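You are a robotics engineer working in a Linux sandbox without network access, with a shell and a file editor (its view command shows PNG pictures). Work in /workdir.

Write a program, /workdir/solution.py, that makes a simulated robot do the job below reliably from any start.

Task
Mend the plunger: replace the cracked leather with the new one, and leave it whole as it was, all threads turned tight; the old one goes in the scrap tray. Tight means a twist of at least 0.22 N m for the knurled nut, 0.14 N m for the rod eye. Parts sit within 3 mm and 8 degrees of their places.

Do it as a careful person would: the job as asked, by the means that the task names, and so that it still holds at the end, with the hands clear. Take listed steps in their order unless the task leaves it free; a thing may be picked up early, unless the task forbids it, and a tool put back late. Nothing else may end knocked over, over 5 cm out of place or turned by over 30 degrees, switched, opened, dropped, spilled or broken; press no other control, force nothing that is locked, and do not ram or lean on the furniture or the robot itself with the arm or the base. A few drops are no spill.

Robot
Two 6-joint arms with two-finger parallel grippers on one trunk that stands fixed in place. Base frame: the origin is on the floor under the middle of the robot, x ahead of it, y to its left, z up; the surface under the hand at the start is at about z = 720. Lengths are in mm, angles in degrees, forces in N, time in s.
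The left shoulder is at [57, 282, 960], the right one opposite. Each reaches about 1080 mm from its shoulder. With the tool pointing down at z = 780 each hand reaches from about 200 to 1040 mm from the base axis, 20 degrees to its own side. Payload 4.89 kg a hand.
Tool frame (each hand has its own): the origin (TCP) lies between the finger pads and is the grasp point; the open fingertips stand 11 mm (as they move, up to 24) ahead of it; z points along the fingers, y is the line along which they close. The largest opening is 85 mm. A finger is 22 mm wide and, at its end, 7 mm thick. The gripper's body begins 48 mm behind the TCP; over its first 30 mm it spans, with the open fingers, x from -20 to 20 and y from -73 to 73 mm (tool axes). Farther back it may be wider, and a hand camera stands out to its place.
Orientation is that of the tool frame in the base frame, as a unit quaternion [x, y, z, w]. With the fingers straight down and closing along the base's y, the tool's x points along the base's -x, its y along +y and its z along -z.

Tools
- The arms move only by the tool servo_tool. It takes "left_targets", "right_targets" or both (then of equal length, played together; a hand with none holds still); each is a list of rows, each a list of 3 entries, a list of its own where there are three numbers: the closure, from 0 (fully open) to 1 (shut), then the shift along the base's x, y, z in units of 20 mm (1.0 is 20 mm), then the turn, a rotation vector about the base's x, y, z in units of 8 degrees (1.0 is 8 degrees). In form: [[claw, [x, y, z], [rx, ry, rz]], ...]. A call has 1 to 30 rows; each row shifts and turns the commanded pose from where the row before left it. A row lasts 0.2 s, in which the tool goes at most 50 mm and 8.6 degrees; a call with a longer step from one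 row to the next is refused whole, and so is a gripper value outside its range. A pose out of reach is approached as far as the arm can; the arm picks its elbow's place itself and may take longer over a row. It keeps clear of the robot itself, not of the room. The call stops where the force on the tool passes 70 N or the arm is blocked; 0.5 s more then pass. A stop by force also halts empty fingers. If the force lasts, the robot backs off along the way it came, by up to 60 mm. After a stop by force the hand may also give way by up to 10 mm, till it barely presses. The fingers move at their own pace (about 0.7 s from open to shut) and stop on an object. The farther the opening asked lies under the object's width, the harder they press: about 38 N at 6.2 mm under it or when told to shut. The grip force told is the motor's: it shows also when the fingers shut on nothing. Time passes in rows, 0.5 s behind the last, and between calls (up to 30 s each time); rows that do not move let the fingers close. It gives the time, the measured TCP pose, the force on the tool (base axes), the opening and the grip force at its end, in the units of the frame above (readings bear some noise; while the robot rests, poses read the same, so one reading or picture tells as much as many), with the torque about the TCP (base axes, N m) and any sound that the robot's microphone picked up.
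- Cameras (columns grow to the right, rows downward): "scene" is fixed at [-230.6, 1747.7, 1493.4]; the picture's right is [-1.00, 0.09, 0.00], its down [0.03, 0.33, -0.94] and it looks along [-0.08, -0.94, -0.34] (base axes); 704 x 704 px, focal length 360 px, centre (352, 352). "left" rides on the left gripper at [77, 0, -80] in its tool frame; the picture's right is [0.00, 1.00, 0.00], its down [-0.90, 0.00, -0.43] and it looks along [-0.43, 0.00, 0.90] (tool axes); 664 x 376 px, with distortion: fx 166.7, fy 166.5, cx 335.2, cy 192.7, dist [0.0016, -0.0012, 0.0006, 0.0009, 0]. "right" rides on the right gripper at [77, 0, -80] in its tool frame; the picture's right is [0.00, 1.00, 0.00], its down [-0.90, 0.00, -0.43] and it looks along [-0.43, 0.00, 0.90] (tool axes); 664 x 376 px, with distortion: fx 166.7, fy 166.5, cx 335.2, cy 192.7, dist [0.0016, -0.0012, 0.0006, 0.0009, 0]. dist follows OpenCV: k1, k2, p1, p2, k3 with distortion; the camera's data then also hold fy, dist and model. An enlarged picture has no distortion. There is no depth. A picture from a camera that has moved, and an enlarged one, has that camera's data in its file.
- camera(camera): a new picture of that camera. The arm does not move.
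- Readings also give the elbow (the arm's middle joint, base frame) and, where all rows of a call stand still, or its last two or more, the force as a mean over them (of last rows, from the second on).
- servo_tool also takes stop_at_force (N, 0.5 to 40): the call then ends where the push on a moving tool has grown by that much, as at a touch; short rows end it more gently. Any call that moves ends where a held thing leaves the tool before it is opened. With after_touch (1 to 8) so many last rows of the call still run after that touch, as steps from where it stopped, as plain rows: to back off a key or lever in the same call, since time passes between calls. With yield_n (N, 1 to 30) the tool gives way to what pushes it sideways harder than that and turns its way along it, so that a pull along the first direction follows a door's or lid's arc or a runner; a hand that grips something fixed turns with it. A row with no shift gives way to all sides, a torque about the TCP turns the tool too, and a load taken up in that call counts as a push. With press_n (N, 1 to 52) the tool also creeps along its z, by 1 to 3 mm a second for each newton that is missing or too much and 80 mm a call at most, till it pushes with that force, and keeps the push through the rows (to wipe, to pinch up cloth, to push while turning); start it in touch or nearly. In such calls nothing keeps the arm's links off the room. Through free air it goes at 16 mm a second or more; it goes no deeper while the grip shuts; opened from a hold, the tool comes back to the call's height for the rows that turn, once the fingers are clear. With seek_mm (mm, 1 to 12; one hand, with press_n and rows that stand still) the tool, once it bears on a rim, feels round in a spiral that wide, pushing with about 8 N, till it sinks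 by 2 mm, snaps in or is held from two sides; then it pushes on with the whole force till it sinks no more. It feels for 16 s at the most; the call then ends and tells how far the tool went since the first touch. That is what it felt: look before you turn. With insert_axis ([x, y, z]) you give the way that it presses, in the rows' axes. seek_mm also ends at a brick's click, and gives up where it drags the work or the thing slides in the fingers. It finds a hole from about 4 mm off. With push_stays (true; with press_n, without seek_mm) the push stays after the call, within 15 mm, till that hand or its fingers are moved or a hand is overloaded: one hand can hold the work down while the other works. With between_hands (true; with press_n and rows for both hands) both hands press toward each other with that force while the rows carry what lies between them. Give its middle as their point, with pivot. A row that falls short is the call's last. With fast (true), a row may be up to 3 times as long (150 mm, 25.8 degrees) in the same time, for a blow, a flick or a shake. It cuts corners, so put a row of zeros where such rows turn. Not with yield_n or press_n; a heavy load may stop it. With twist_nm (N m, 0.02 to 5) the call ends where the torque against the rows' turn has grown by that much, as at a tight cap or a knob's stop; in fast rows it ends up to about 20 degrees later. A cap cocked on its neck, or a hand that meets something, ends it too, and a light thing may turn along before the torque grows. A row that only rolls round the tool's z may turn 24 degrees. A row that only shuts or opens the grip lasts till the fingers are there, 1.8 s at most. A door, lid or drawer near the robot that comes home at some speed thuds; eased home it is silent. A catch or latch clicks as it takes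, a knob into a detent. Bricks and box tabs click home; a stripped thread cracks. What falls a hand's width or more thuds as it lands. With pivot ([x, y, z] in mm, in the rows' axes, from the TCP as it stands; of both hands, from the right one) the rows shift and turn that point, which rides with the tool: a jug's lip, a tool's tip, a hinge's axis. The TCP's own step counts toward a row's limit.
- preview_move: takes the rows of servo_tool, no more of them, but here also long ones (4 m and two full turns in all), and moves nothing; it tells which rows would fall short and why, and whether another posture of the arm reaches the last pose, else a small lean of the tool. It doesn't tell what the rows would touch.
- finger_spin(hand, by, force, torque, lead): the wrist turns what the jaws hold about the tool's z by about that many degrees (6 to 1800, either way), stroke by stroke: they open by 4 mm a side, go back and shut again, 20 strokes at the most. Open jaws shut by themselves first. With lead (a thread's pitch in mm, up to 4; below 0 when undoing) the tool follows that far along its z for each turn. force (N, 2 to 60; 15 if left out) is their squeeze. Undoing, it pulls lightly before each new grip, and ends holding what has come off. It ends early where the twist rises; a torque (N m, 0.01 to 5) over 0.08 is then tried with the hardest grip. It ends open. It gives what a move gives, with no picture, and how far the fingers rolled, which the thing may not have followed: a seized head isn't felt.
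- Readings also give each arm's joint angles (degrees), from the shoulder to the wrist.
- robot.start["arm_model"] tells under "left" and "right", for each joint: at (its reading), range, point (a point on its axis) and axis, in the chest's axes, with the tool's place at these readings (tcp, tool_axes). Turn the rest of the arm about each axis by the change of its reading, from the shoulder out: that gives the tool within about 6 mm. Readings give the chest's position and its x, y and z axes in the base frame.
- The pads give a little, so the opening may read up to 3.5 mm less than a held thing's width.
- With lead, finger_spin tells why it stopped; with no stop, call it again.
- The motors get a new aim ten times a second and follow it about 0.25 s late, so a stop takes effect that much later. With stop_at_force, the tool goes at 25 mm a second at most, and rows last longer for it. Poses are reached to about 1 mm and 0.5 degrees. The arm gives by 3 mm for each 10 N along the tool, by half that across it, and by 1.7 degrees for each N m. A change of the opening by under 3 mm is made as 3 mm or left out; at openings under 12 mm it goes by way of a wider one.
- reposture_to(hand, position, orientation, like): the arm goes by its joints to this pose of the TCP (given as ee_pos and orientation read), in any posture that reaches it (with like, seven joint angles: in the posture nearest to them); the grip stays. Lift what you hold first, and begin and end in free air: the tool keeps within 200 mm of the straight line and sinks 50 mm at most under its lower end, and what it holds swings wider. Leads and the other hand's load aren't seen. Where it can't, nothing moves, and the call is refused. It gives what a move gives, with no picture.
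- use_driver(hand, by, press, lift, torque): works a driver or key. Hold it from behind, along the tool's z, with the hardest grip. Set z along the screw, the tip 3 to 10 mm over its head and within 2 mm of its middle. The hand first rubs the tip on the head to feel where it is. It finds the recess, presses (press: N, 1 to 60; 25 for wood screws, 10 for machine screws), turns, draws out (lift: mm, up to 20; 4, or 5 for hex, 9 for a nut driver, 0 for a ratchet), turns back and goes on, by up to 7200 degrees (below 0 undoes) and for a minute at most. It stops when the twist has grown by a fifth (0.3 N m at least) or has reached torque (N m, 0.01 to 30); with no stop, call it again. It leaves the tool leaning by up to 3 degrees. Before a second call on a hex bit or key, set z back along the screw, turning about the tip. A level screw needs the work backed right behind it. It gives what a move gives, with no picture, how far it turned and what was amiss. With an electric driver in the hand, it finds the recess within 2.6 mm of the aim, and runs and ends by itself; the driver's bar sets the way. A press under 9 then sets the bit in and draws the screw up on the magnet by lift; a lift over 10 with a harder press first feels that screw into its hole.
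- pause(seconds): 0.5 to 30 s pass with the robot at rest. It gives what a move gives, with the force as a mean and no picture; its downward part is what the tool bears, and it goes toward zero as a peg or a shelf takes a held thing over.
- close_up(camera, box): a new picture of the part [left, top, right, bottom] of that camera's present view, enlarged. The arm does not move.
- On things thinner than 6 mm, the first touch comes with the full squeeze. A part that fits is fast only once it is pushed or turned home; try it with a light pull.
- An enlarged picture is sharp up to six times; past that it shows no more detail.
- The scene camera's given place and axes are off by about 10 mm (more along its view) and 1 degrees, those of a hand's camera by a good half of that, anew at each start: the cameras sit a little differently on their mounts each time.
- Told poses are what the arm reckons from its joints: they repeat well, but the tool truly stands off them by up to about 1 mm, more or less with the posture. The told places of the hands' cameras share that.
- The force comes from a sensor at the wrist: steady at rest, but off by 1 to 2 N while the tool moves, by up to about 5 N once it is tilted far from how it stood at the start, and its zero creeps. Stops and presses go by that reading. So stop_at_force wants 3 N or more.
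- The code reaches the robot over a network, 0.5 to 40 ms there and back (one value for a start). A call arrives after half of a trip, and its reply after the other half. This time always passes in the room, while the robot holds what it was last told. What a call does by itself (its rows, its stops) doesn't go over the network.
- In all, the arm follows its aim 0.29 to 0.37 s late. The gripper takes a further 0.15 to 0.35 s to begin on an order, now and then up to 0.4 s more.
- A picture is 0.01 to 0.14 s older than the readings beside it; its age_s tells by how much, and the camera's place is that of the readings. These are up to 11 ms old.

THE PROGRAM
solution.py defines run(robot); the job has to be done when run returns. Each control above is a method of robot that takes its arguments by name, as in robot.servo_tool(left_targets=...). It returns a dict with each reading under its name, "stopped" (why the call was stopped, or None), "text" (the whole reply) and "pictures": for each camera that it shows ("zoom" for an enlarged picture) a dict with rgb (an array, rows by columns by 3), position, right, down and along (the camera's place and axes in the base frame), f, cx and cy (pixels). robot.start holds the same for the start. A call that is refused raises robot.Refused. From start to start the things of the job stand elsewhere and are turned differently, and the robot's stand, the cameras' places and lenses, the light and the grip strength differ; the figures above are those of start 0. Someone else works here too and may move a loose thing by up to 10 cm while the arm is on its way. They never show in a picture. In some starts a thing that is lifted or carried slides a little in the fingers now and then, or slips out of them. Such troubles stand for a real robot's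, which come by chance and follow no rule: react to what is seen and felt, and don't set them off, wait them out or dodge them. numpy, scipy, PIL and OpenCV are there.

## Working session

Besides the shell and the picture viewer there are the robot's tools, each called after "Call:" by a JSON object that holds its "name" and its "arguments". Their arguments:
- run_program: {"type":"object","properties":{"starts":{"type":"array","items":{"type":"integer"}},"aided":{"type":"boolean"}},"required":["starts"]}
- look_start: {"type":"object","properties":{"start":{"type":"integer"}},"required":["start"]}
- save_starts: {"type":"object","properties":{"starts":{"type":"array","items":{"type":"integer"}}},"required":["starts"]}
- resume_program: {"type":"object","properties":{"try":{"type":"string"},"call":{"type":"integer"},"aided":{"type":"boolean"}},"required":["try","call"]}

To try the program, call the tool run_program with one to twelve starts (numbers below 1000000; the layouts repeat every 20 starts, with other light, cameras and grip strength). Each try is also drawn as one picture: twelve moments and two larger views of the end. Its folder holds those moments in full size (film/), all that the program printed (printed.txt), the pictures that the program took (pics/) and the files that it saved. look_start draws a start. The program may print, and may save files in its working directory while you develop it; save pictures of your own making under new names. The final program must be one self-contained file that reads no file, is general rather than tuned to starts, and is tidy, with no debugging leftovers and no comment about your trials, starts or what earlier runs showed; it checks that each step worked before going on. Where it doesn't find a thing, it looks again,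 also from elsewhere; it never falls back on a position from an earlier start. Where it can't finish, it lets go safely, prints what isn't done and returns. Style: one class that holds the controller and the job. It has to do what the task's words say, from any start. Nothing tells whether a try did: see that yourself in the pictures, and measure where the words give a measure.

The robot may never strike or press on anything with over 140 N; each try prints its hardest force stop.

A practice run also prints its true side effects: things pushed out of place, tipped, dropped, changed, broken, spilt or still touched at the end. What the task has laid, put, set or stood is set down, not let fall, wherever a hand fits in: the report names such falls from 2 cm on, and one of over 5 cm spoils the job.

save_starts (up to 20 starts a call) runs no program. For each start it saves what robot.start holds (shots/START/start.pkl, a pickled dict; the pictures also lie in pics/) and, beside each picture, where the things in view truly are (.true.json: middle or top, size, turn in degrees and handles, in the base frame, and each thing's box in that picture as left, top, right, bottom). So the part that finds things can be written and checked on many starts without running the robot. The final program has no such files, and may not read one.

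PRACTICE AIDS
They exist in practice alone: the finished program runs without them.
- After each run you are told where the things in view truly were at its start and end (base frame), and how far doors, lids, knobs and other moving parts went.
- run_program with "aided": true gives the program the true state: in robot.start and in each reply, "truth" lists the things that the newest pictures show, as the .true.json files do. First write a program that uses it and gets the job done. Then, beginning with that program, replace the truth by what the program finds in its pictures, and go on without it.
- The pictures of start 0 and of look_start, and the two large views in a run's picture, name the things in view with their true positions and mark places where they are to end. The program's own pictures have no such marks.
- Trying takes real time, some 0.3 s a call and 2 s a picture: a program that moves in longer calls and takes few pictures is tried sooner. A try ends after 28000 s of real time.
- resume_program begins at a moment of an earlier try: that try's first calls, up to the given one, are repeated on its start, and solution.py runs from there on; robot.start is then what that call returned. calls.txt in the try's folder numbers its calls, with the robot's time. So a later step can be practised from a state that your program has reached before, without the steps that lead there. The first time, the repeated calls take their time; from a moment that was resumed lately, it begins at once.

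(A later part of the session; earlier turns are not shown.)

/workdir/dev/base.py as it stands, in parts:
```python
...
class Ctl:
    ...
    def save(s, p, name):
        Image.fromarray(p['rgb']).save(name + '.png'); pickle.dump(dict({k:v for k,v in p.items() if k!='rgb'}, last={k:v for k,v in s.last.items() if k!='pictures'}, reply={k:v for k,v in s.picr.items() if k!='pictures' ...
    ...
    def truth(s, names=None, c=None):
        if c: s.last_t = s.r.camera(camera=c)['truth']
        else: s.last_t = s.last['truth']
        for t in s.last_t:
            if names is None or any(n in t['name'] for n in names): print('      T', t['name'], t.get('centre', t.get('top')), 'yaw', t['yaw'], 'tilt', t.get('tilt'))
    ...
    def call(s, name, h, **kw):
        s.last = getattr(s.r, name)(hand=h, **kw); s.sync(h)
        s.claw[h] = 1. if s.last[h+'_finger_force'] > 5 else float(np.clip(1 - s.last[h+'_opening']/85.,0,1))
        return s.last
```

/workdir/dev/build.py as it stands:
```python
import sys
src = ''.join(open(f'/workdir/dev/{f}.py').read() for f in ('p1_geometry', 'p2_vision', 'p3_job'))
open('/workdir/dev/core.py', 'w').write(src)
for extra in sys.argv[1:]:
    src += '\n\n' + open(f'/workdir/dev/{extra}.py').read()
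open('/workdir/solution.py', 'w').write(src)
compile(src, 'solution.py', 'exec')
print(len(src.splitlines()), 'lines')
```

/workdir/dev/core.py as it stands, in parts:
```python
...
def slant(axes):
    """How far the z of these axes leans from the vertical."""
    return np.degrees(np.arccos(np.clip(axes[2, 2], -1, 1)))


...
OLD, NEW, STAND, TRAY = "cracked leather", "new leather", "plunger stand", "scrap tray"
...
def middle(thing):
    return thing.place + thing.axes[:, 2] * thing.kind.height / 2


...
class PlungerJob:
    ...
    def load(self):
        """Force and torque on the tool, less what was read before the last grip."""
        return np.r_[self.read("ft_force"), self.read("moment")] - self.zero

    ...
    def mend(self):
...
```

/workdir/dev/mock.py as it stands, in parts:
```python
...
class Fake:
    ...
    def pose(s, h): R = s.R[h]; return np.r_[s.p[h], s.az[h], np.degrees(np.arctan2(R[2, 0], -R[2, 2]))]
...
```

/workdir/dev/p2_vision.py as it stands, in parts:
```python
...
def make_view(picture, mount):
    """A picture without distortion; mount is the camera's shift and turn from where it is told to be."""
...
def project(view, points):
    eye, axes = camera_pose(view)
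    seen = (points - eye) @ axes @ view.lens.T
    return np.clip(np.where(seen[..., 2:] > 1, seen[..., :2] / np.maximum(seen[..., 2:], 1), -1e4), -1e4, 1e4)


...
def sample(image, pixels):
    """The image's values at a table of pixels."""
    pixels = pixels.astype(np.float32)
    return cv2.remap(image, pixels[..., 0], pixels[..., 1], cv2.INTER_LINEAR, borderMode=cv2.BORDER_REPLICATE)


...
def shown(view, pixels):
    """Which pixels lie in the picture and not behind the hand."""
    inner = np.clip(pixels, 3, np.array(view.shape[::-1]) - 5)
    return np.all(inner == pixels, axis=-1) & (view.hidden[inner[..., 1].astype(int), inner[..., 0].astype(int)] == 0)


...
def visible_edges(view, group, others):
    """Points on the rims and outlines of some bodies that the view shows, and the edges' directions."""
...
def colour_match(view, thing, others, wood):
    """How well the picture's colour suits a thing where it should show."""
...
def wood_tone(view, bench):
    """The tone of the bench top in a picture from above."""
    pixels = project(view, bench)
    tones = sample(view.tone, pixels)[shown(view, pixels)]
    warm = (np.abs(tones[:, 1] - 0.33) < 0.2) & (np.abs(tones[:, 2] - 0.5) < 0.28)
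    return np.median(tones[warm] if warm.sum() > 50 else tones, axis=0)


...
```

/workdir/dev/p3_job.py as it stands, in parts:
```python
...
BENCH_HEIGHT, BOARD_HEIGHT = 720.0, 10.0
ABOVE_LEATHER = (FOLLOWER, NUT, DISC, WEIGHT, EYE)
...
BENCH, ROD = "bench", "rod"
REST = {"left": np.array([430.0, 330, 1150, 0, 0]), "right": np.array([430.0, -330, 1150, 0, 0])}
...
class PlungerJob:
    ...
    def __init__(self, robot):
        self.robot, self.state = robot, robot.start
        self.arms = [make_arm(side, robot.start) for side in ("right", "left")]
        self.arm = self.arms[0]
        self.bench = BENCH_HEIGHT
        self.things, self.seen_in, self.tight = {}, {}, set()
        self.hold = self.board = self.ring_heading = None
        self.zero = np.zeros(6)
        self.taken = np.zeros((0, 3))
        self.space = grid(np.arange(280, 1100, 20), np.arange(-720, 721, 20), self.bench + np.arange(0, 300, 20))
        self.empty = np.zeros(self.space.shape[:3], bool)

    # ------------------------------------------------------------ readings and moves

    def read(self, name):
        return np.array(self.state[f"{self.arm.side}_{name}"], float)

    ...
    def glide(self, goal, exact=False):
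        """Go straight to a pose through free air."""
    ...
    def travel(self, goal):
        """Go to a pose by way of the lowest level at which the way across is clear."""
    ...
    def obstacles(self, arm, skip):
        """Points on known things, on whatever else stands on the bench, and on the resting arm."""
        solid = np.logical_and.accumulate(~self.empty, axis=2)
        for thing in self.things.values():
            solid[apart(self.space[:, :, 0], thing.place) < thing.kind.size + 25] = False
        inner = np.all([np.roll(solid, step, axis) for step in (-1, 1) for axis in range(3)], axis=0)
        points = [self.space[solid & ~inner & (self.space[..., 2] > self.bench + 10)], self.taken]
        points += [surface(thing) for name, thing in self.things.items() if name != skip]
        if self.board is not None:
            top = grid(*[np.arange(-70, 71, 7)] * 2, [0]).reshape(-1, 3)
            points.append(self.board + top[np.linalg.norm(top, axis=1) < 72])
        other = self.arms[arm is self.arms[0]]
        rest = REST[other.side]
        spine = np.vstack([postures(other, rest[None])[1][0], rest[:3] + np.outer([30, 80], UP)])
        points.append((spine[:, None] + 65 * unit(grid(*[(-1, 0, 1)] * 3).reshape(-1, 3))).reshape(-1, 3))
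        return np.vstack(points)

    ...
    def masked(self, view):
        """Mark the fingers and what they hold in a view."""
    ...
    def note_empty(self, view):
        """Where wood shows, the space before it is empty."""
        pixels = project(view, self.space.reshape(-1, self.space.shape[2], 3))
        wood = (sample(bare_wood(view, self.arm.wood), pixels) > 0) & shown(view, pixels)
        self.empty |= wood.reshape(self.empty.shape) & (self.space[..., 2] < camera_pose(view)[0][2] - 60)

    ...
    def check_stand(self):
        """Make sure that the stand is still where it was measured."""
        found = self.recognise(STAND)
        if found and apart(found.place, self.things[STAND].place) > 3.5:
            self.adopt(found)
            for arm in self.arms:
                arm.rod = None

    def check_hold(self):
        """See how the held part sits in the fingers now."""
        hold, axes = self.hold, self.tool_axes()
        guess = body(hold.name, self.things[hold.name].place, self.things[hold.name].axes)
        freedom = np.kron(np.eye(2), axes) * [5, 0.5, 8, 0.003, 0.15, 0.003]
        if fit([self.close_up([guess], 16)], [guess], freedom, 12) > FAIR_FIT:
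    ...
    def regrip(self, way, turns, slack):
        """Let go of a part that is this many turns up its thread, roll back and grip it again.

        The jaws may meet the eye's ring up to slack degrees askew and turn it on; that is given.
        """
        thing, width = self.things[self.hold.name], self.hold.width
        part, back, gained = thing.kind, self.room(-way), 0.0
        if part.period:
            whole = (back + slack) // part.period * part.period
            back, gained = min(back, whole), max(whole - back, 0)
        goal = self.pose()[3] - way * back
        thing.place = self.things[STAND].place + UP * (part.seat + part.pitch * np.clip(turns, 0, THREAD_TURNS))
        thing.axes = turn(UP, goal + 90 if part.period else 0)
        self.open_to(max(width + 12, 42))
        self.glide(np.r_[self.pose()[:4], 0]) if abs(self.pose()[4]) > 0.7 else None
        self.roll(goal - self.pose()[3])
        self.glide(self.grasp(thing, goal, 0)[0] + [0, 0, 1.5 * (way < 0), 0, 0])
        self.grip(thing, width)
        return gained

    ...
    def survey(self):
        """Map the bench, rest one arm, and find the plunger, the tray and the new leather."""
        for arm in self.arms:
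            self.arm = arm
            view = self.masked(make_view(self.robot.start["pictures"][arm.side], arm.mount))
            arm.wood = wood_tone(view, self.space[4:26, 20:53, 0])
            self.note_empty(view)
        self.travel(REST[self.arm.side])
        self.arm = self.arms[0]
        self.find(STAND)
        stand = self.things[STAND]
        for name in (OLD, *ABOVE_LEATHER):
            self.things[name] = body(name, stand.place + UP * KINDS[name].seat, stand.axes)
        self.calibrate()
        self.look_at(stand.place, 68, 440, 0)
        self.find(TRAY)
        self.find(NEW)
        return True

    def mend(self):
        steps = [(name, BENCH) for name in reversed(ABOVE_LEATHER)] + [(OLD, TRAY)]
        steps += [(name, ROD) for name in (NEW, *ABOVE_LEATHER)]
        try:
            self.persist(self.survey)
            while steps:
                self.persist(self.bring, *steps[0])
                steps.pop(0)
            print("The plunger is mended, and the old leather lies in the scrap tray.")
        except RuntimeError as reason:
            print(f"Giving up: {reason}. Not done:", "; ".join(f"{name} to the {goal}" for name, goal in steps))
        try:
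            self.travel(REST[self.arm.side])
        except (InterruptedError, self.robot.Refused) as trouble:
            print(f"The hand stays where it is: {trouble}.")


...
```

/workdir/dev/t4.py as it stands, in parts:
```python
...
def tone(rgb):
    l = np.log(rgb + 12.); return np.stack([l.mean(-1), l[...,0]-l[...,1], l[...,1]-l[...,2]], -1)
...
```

View /tmp/m.png

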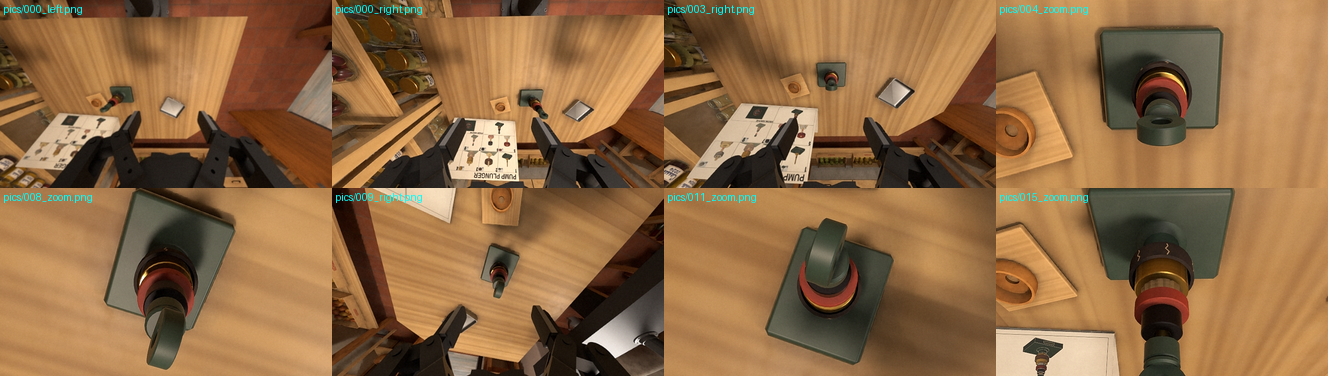

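```bash
cd /workdir && python3 - <<'EOF'
s=open('dev/p3_job.py').read()
def rep(a,b):
    global s
    assert s.count(a)==1,(s.count(a),a); s=s.replace(a,b)
rep('''        solid = np.logical_and.accumulate(~self.empty, axis=2)
''','''        solid = np.logical_and.accumulate(~self.empty, axis=2)
        front_edge = int(np.median(self.empty[:, :, 0].argmax(0)))
        solid[:front_edge + 3] = False
''')
rep('''        """Where wood shows, the space before it is empty."""
''','''        """Take the bench's tone from a view. Where wood shows, the space before it is empty."""
        self.arm.wood = wood_tone(view, self.space[:, :, 0])
''')
rep('''        for arm in self.arms:
            self.arm = arm
            view = self.masked(make_view(self.robot.start["pictures"][arm.side], arm.mount))
            arm.wood = wood_tone(view, self.space[4:26, 20:53, 0])
            self.note_empty(view)
        self.travel(REST[self.arm.side])
        self.arm = self.arms[0]
''','''        self.arm = self.arms[1]
        self.travel(REST[self.arm.side])
        self.arm = self.arms[0]
''')
rep('''        """Map the bench, rest one arm,''','''        """Rest one arm,''')
rep('''        self.arm = self.arms[0]
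        self.bench = BENCH_HEIGHT''','''        self.bench = BENCH_HEIGHT''')
rep('''        self.empty = np.zeros(self.space.shape[:3], bool)
''','''        self.empty = np.zeros(self.space.shape[:3], bool)
        for arm in self.arms:
            self.arm = arm
            self.note_empty(self.masked(make_view(robot.start["pictures"][arm.side], arm.mount)))
''')
rep('''        self.glide(np.r_[self.pose()[:4], 0]) if abs(self.pose()[4]) > 0.7 else None
''','')
rep('''        steps += [(name, ROD) for name in (NEW, *ABOVE_LEATHER)]
''','''        steps += [(name, ROD) for name in (NEW, *ABOVE_LEATHER)] + [(OLD, TRAY)]
''')
open('dev/p3_job.py','w').write(s)
s=open('dev/p2_vision.py').read()
rep('''    tones = sample(view.tone, pixels)[shown(view, pixels)]
    warm = (np.abs(tones[:, 1] - 0.33) < 0.2) & (np.abs(tones[:, 2] - 0.5) < 0.28)
    return np.median(tones[warm] if warm.sum() > 50 else tones, axis=0)
''','''    tones = sample(view.tone, pixels)[shown(view, pixels) & (np.abs(bench[..., 1]) < 400)]
    warm = (np.abs(tones[:, 1] - 0.33) < 0.2) & (np.abs(tones[:, 2] - 0.5) < 0.24)
    return np.median(tones[warm] if warm.sum() > 50 else view.tone.reshape(-1, 3), axis=0)
''')
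open('dev/p2_vision.py','w').write(s)
EOF
python3 dev/build.py; V=1 timeout 550 python3 dev/mock.py 0
```

```text
1213 lines
   26 plan rod eye bench ('right', np.float64(-0.04), -90, 0, np.int64(0))
  125 plan valve weight bench ('right', np.float64(0.6), 0, 0, np.int64(0))
  148 plan valve disc bench ('right', np.float64(0.14), 0, 0, np.int64(0))
  171 plan knurled nut bench ('right', np.float64(0.68), -120, 0, np.int64(0))
  275 plan follower ring bench ('right', np.float64(0.72), -15, 35, np.int64(35))
  303 plan cracked leather scrap tray ('right', np.float64(0.42), 0, -35, np.int64(-35))
  334 plan new leather rod ('right', np.float64(0.57), -1, -35, np.int64(-35))
  362 plan follower ring rod ('right', np.float64(0.27), -15, 35, np.int64(35))
  392 plan knurled nut rod ('right', np.float64(0.52), -5, 0, np.int64(0))
  510 plan valve disc rod ('right', np.float64(0.52), -3, 0, np.int64(0))
  533 plan valve weight rod ('right', np.float64(0.6), 0, 0, np.int64(0))
  556 plan rod eye rod ('right', np.float64(0.05), 0, 0, np.int64(0))
The plunger is mended, and the old leather lies in the scrap tray.
START 0 ok t 663 calls 350 pics 94 ring -2 real 39
```

```bash
cd /workdir && cat > dev/hooks.py <<'EOF'
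import sys as _sys, time as _time, traceback as _tb
from PIL import Image as _Image
_fit = fit
_LOG = open("log.txt", "w", buffering=1)
_JOB = None
def _f(v, n=1): return np.round(np.array(v, float), n).tolist()
def log(*a): print("%6.1f" % (_JOB.state.get("t", 0) if _JOB else 0), *a, file=_LOG)
def _overlay(view, group, others, name):
    im = np.clip(np.exp(view.log) - 12, 0, 255).astype(np.uint8)
    try:
        for x, y in project(view, visible_edges(view, group, others)[0]).round().astype(int): im[y, x] = (0, 255, 255)
    except Exception: pass
    im[view.hidden > 0] //= 2
    _Image.fromarray(im).save(name, quality=85)
def fit(views, group, freedom, reach, others=(), mount_play=np.zeros(6)):
    was = group[0].place.copy()
    r = _fit(views, group, freedom, reach, others, mount_play)
    who = _sys._getframe(1).f_code.co_name
    if who != "match":
        log("  fit", who, group[0].name, round(r, 2), "moved", _f(group[0].place - was), _JOB.err(group[0]), _f(views[0].mount, 4) if who == "calibrate" else "")
        for k, v in enumerate(views): _JOB.n += 1; _overlay(v, group, others, "ov_%03d_%s_%s.jpg" % (_JOB.n, who, group[0].name.split()[-1]))
    return r
class Dev(PlungerJob):
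    n = 0; truth = {}
    def __init__(self, robot):
        global _JOB
        self.state = robot.start; _JOB = self
        super().__init__(robot)
        for name in ("camera", "close_up"):
            def wrap(call):
                def f(**kw):
                    r = call(**kw); self.keep(r); return r
                return f
            try: setattr(robot, name, wrap(getattr(robot, name)))
            except Exception as e: log("no wrap", e)
    def keep(self, r):
        for t in r.get("truth") or []: self.truth[t["name"]] = t
    def err(self, thing):
        t = self.truth.get(thing.name)
        if not t or "centre" not in t: return "at %s" % _f(thing.place)
        return "err %s slant %.1f/%s" % (_f(middle(thing) - t["centre"]), slant(thing.axes), t.get("tilt"))
    def send(self, steps, **options):
        who = [_sys._getframe(k).f_code.co_name for k in (2, 1)]
        try: return super().send(steps, **options)
        finally:
            self.keep(self.state); s = self.state
            log("    %s>%s" % tuple(who), self.arm.side[0], len(steps), _f(np.sum(steps, 0)), "->", _f(self.pose()), "F", _f(self.load()[:3]), "M", _f(self.load()[3:], 2),
                "op", s[self.arm.side + "_opening"], s["stopped"] or "", *[v for k, v in s.items() if "sound" in k and v])
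    def match(self, views, guess, reach):
        r = super().match(views, guess, reach)
        others = [t for n, t in self.things.items() if n != guess.name]
        self.tried.append((r, guess, views[-1], others, colour_match(views[-1], guess, others, self.arm.wood)))
        return r
    def best_guess(self, guesses, reach, earlier=()):
        self.tried = []; t0 = _time.process_time()
        r = super().best_guess(guesses, reach, earlier)
        if self.tried:
            s, g, v, o, c = max(self.tried, key=lambda x: x[0]); self.n += 1
            log("  guess", g.name, "#%d" % self.n, "n", len(self.tried), "score", _f(sorted([x[0] for x in self.tried])[::-1][:3], 2), "colour %.2f" % c, self.err(g), "OK" if r else "REJECTED", "cpu %.1f" % (_time.process_time() - t0))
            _overlay(v, [g], o, "ov_%03d_guess_%s.jpg" % (self.n, g.name.split()[-1]))
        else: log("  guess", guesses[0].name, "not in view")
        return r
    def plan(self, name, goal):
        t0 = _time.process_time(); p = super().plan(name, goal)
        log("PLAN", name, goal, p and (p.arm.side, _f([p.cost, p.bearing, p.angle, p.tilt], 2)), "cpu %.1f" % (_time.process_time() - t0))
        return p
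    def let_go(self):
        log("TROUBLE", _sys.exc_info()[1]); return super().let_go()
    def release(self):
        thing = self.things[self.hold.name]; super().release(); log("RELEASED", thing.name, self.err(thing))
def run(robot):
    job = Dev(robot)
    try: job.mend()
    except Exception: _tb.print_exc(file=_sys.stdout)
    log("END")
EOF
python3 dev/build.py hooks && (timeout 1500 python3 dev/mock.py $(seq 1 19) > /tmp/mock1.txt 2>&1 &)
```

```text
1290 lines
```

Call:
{"name": "run_program", "arguments": {"starts": [0,3,7,18], "aided": true}}

```text
start 0: the program ran to its end; ended at 415 s after 249 calls; force stops 0; side effects: none; picture: runs/011_start0/film.png
truly, at the start (base frame, mm): new leather middle [678.0, -242.0, 740.0], turned -108.0 degrees; follower ring middle [650.0, -20.0, 794.0], turned -90.0 degrees; valve disc middle [650.0, -20.0, 829.0], turned -90.0 degrees; valve weight middle [650.0, -20.0, 844.0], turned -90.0 degrees; rod eye middle [650.0, -20.0, 887.0], turned -90.0 degrees; cracked leather middle [650.0, -20.0, 785.0], turned -90.0 degrees; scrap tin top [738.0, 315.0, 724.0], turned -81.0 degrees
truly, at the end (base frame, mm): new leather middle [678.0, -242.0, 740.0], turned -108.0 degrees; follower ring middle [390.0, -80.0, 735.0], turned -91.0 degrees; valve disc middle [430.0, 20.0, 726.0], turned -89.0 degrees; valve weight middle [511.0, 80.0, 729.0], turned -89.0 degrees; knurled nut middle [610.0, 139.0, 727.0], turned 64.0 degrees; rod eye middle [509.0, -120.0, 745.0], turned 165.0 degrees; cracked leather middle [737.0, 316.0, 734.0], turned -75.0 degrees; scrap tin top [738.0, 315.0, 724.0], turned -81.0 degrees; scrap tray middle [738.0, 315.0, 732.0], turned -81.0 degrees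; cream market box left lid wing middle [795.0, 409.0, 521.0], turned to 0.0 degrees (shut 90.0, open 0.0); cream market box lid middle [905.0, 406.0, 521.0], turned to 0.0 degrees (shut 90.0, open 0.0); plunger stand middle [650.0, -20.0, 797.0], turned -90.0 degrees; cream market box lid flap middle [905.0, 492.0, 521.0], turned to 0.0 degrees (shut 90.0, open 0.0); hive roof middle [710.0, 420.0, 378.0], turned -90.0 degrees
truly, parts that move: cream market box left lid wing turns from 90 (shut) to 0 (open) degrees: 0 at the start, 0 to 0 on the way, 0 at the end; cream market box lid turns from 90 (shut) to 0 (open) degrees: 0 at the start, 0 to 0 on the way, 0 at the end; cream market box lid flap turns from 90 (shut) to 0 (open) degrees: 0 at the start, 0 to 0 on the way, 0 at the end
Trying again: the rod eye does not go down to its place.
Trying again: the follower ring does not go down to its place.
Then the follower ring does not go down to its place.
Trying again: the fingers missed the cracked leather.
Giving up: no hand can get at the new leather. Not done: new leather to the rod; follower ring to the rod; knurled nut to the rod; valve disc to the rod; valve weight to the rod; rod eye to the rod; cracked leather to the scrap tray
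The hand stays where it is: the right hand has no free way.

start 3: the program ran to its end; ended at 427 s after 259 calls; force stops 0; side effects: none; picture: runs/011_start3/film.png
truly, at the start (base frame, mm): new leather middle [712.0, 278.0, 740.0], turned 85.0 degrees; follower ring middle [750.0, 70.0, 794.0], turned 90.0 degrees; valve disc middle [750.0, 70.0, 829.0], turned 90.0 degrees; valve weight middle [750.0, 70.0, 844.0], turned 90.0 degrees; knurled nut middle [750.0, 70.0, 816.0], turned 90.0 degrees; rod eye middle [750.0, 70.0, 887.0], turned 90.0 degrees; cracked leather middle [750.0, 70.0, 785.0], turned 90.0 degrees; scrap tin top [658.0, -307.0, 724.0], turned 70.0 degrees; pump leaflet middle [503.0, 374.0, 853.0], turned 89.0 degrees; scrap tray middle [658.0, -307.0, 732.0], turned 70.0 degrees; leather board middle [712.0, 278.0, 725.0], turned 85.0 degrees
truly, at the end (base frame, mm): new leather middle [712.0, 278.0, 740.0], turned 85.0 degrees; follower ring middle [610.0, -130.0, 735.0], turned 83.0 degrees; valve disc middle [710.0, -90.0, 726.0], turned 90.0 degrees; valve weight middle [530.0, 30.0, 729.0], turned 90.0 degrees; knurled nut middle [511.0, -71.0, 727.0], turned -116.0 degrees; rod eye middle [608.0, -31.0, 745.0], turned 0.0 degrees; cracked leather middle [655.0, -298.0, 734.0], turned 77.0 degrees; scrap tin top [658.0, -307.0, 724.0], turned 70.0 degrees; pump leaflet middle [503.0, 374.0, 853.0], turned 89.0 degrees
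Trying again: the rod eye does not go down to its place.
Then the right hand did not get where it was sent.
Trying again: the right hand has no free way.
Trying again: the fingers missed the cracked leather.
Trying again: the fingers missed the cracked leather.
Giving up: no hand can get at the new leather. Not done: new leather to the rod; follower ring to the rod; knurled nut to the rod; valve disc to the rod; valve weight to the rod; rod eye to the rod; cracked leather to the scrap tray

start 7: the program ran to its end; ended at 524 s after 323 calls; force stops 0; side effects: none; picture: runs/011_start7/film.png
truly, at the start (base frame, mm): new leather middle [745.0, -365.0, 740.0], turned -66.0 degrees; follower ring middle [700.0, -170.0, 794.0], turned -90.0 degrees; valve disc middle [700.0, -170.0, 829.0], turned -90.0 degrees; valve weight middle [700.0, -170.0, 844.0], turned -90.0 degrees; knurled nut middle [700.0, -170.0, 816.0], turned -90.0 degrees; rod eye middle [700.0, -170.0, 887.0], turned -90.0 degrees; cracked leather middle [700.0, -170.0, 785.0], turned -90.0 degrees; scrap tin top [752.0, 163.0, 724.0], turned -118.0 degrees
truly, at the end (base frame, mm): new leather middle [750.0, -367.0, 740.0], turned -66.0 degrees; follower ring middle [441.0, -230.0, 735.0], turned -88.0 degrees; valve disc middle [481.0, -130.0, 726.0], turned -90.0 degrees; valve weight middle [562.0, -70.0, 729.0], turned -90.0 degrees; knurled nut middle [640.0, -330.0, 727.0], turned 46.0 degrees; rod eye middle [553.0, -266.0, 745.0], turned 150.0 degrees; cracked leather middle [752.0, 162.0, 734.0], turned -89.0 degrees; scrap tin top [752.0, 163.0, 724.0], turned -118.0 degrees
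truly, parts that move: cream market box left lid wing turns from 90 (shut) to 0 (open) degrees: 0 at the start, 0 to 0 on the way, 0 at the end; cream market box lid turns from 90 (shut) to 0 (open) degrees: 0 at the start, 0 to 0 on the way, 0 at the end; cream market box lid flap turns from 90 (shut) to 0 (open) degrees: 0 at the start, 0 to 0 on the way, 0 at the end
Trying again: the rod eye does not go down to its place.
Then the rod eye does not go down to its place.
Trying again: the follower ring does not go down to its place.
Then the follower ring does not go down to its place.
Trying again: the fingers missed the new leather.
Trying again: the fingers missed the new leather.
Trying again: the fingers missed the new leather.
Trying again: the fingers missed the new leather.
Trying again: the fingers missed the new leather.
Trying again: the fingers missed the new leather.
Trying again: the fingers missed the new leather.
Trying again: the new leather is not where it was seen.
Giving up: no hand can get at the new leather. Not done: new leather to the rod; follower ring to the rod; knurled nut to the rod; valve disc to the rod; valve weight to the rod; rod eye to the rod; cracked leather to the scrap tray

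start 18: the program ran to its end; ended at 146 s after 86 calls; force stops 0; side effects: none; picture: runs/011_start18/film.png
truly, at the start (base frame, mm): new leather middle [722.0, -160.0, 740.0], turned -100.0 degrees; follower ring middle [700.0, 30.0, 794.0], turned -90.0 degrees; valve disc middle [700.0, 30.0, 829.0], turned -90.0 degrees; valve weight middle [700.0, 30.0, 844.0], turned -90.0 degrees; knurled nut middle [700.0, 30.0, 816.0], turned -90.0 degrees; rod eye middle [700.0, 30.0, 887.0], turned -90.0 degrees; cracked leather middle [700.0, 30.0, 785.0], turned -90.0 degrees; scrap tin top [749.0, 363.0, 724.0], turned -100.0 degrees; scrap tray middle [749.0, 363.0, 732.0], turned -100.0 degrees
truly, at the end (base frame, mm): new leather middle [722.0, -160.0, 740.0], turned -100.0 degrees; follower ring middle [700.0, 30.0, 794.0], turned -90.0 degrees; valve disc middle [700.0, 30.0, 829.0], turned -90.0 degrees; valve weight middle [700.0, 30.0, 844.0], turned -90.0 degrees; knurled nut middle [700.0, 30.0, 816.0], turned -90.0 degrees; rod eye middle [567.0, 30.0, 745.0], turned -180.0 degrees; cracked leather middle [700.0, 30.0, 785.0], turned -90.0 degrees; scrap tin top [749.0, 363.0, 724.0], turned -100.0 degrees
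Trying again: the rod eye does not go down to its place.
Then there is no room to set the rod eye down.
Giving up: no hand can get at the rod eye. Not done: rod eye to the bench; valve weight to the bench; valve disc to the bench; knurled nut to the bench; follower ring to the bench; cracked leather to the scrap tray; new leather to the rod; follower ring to the rod; knurled nut to the rod; valve disc to the rod; valve weight to the rod; rod eye to the rod; cracked leather to the scrap tray
```

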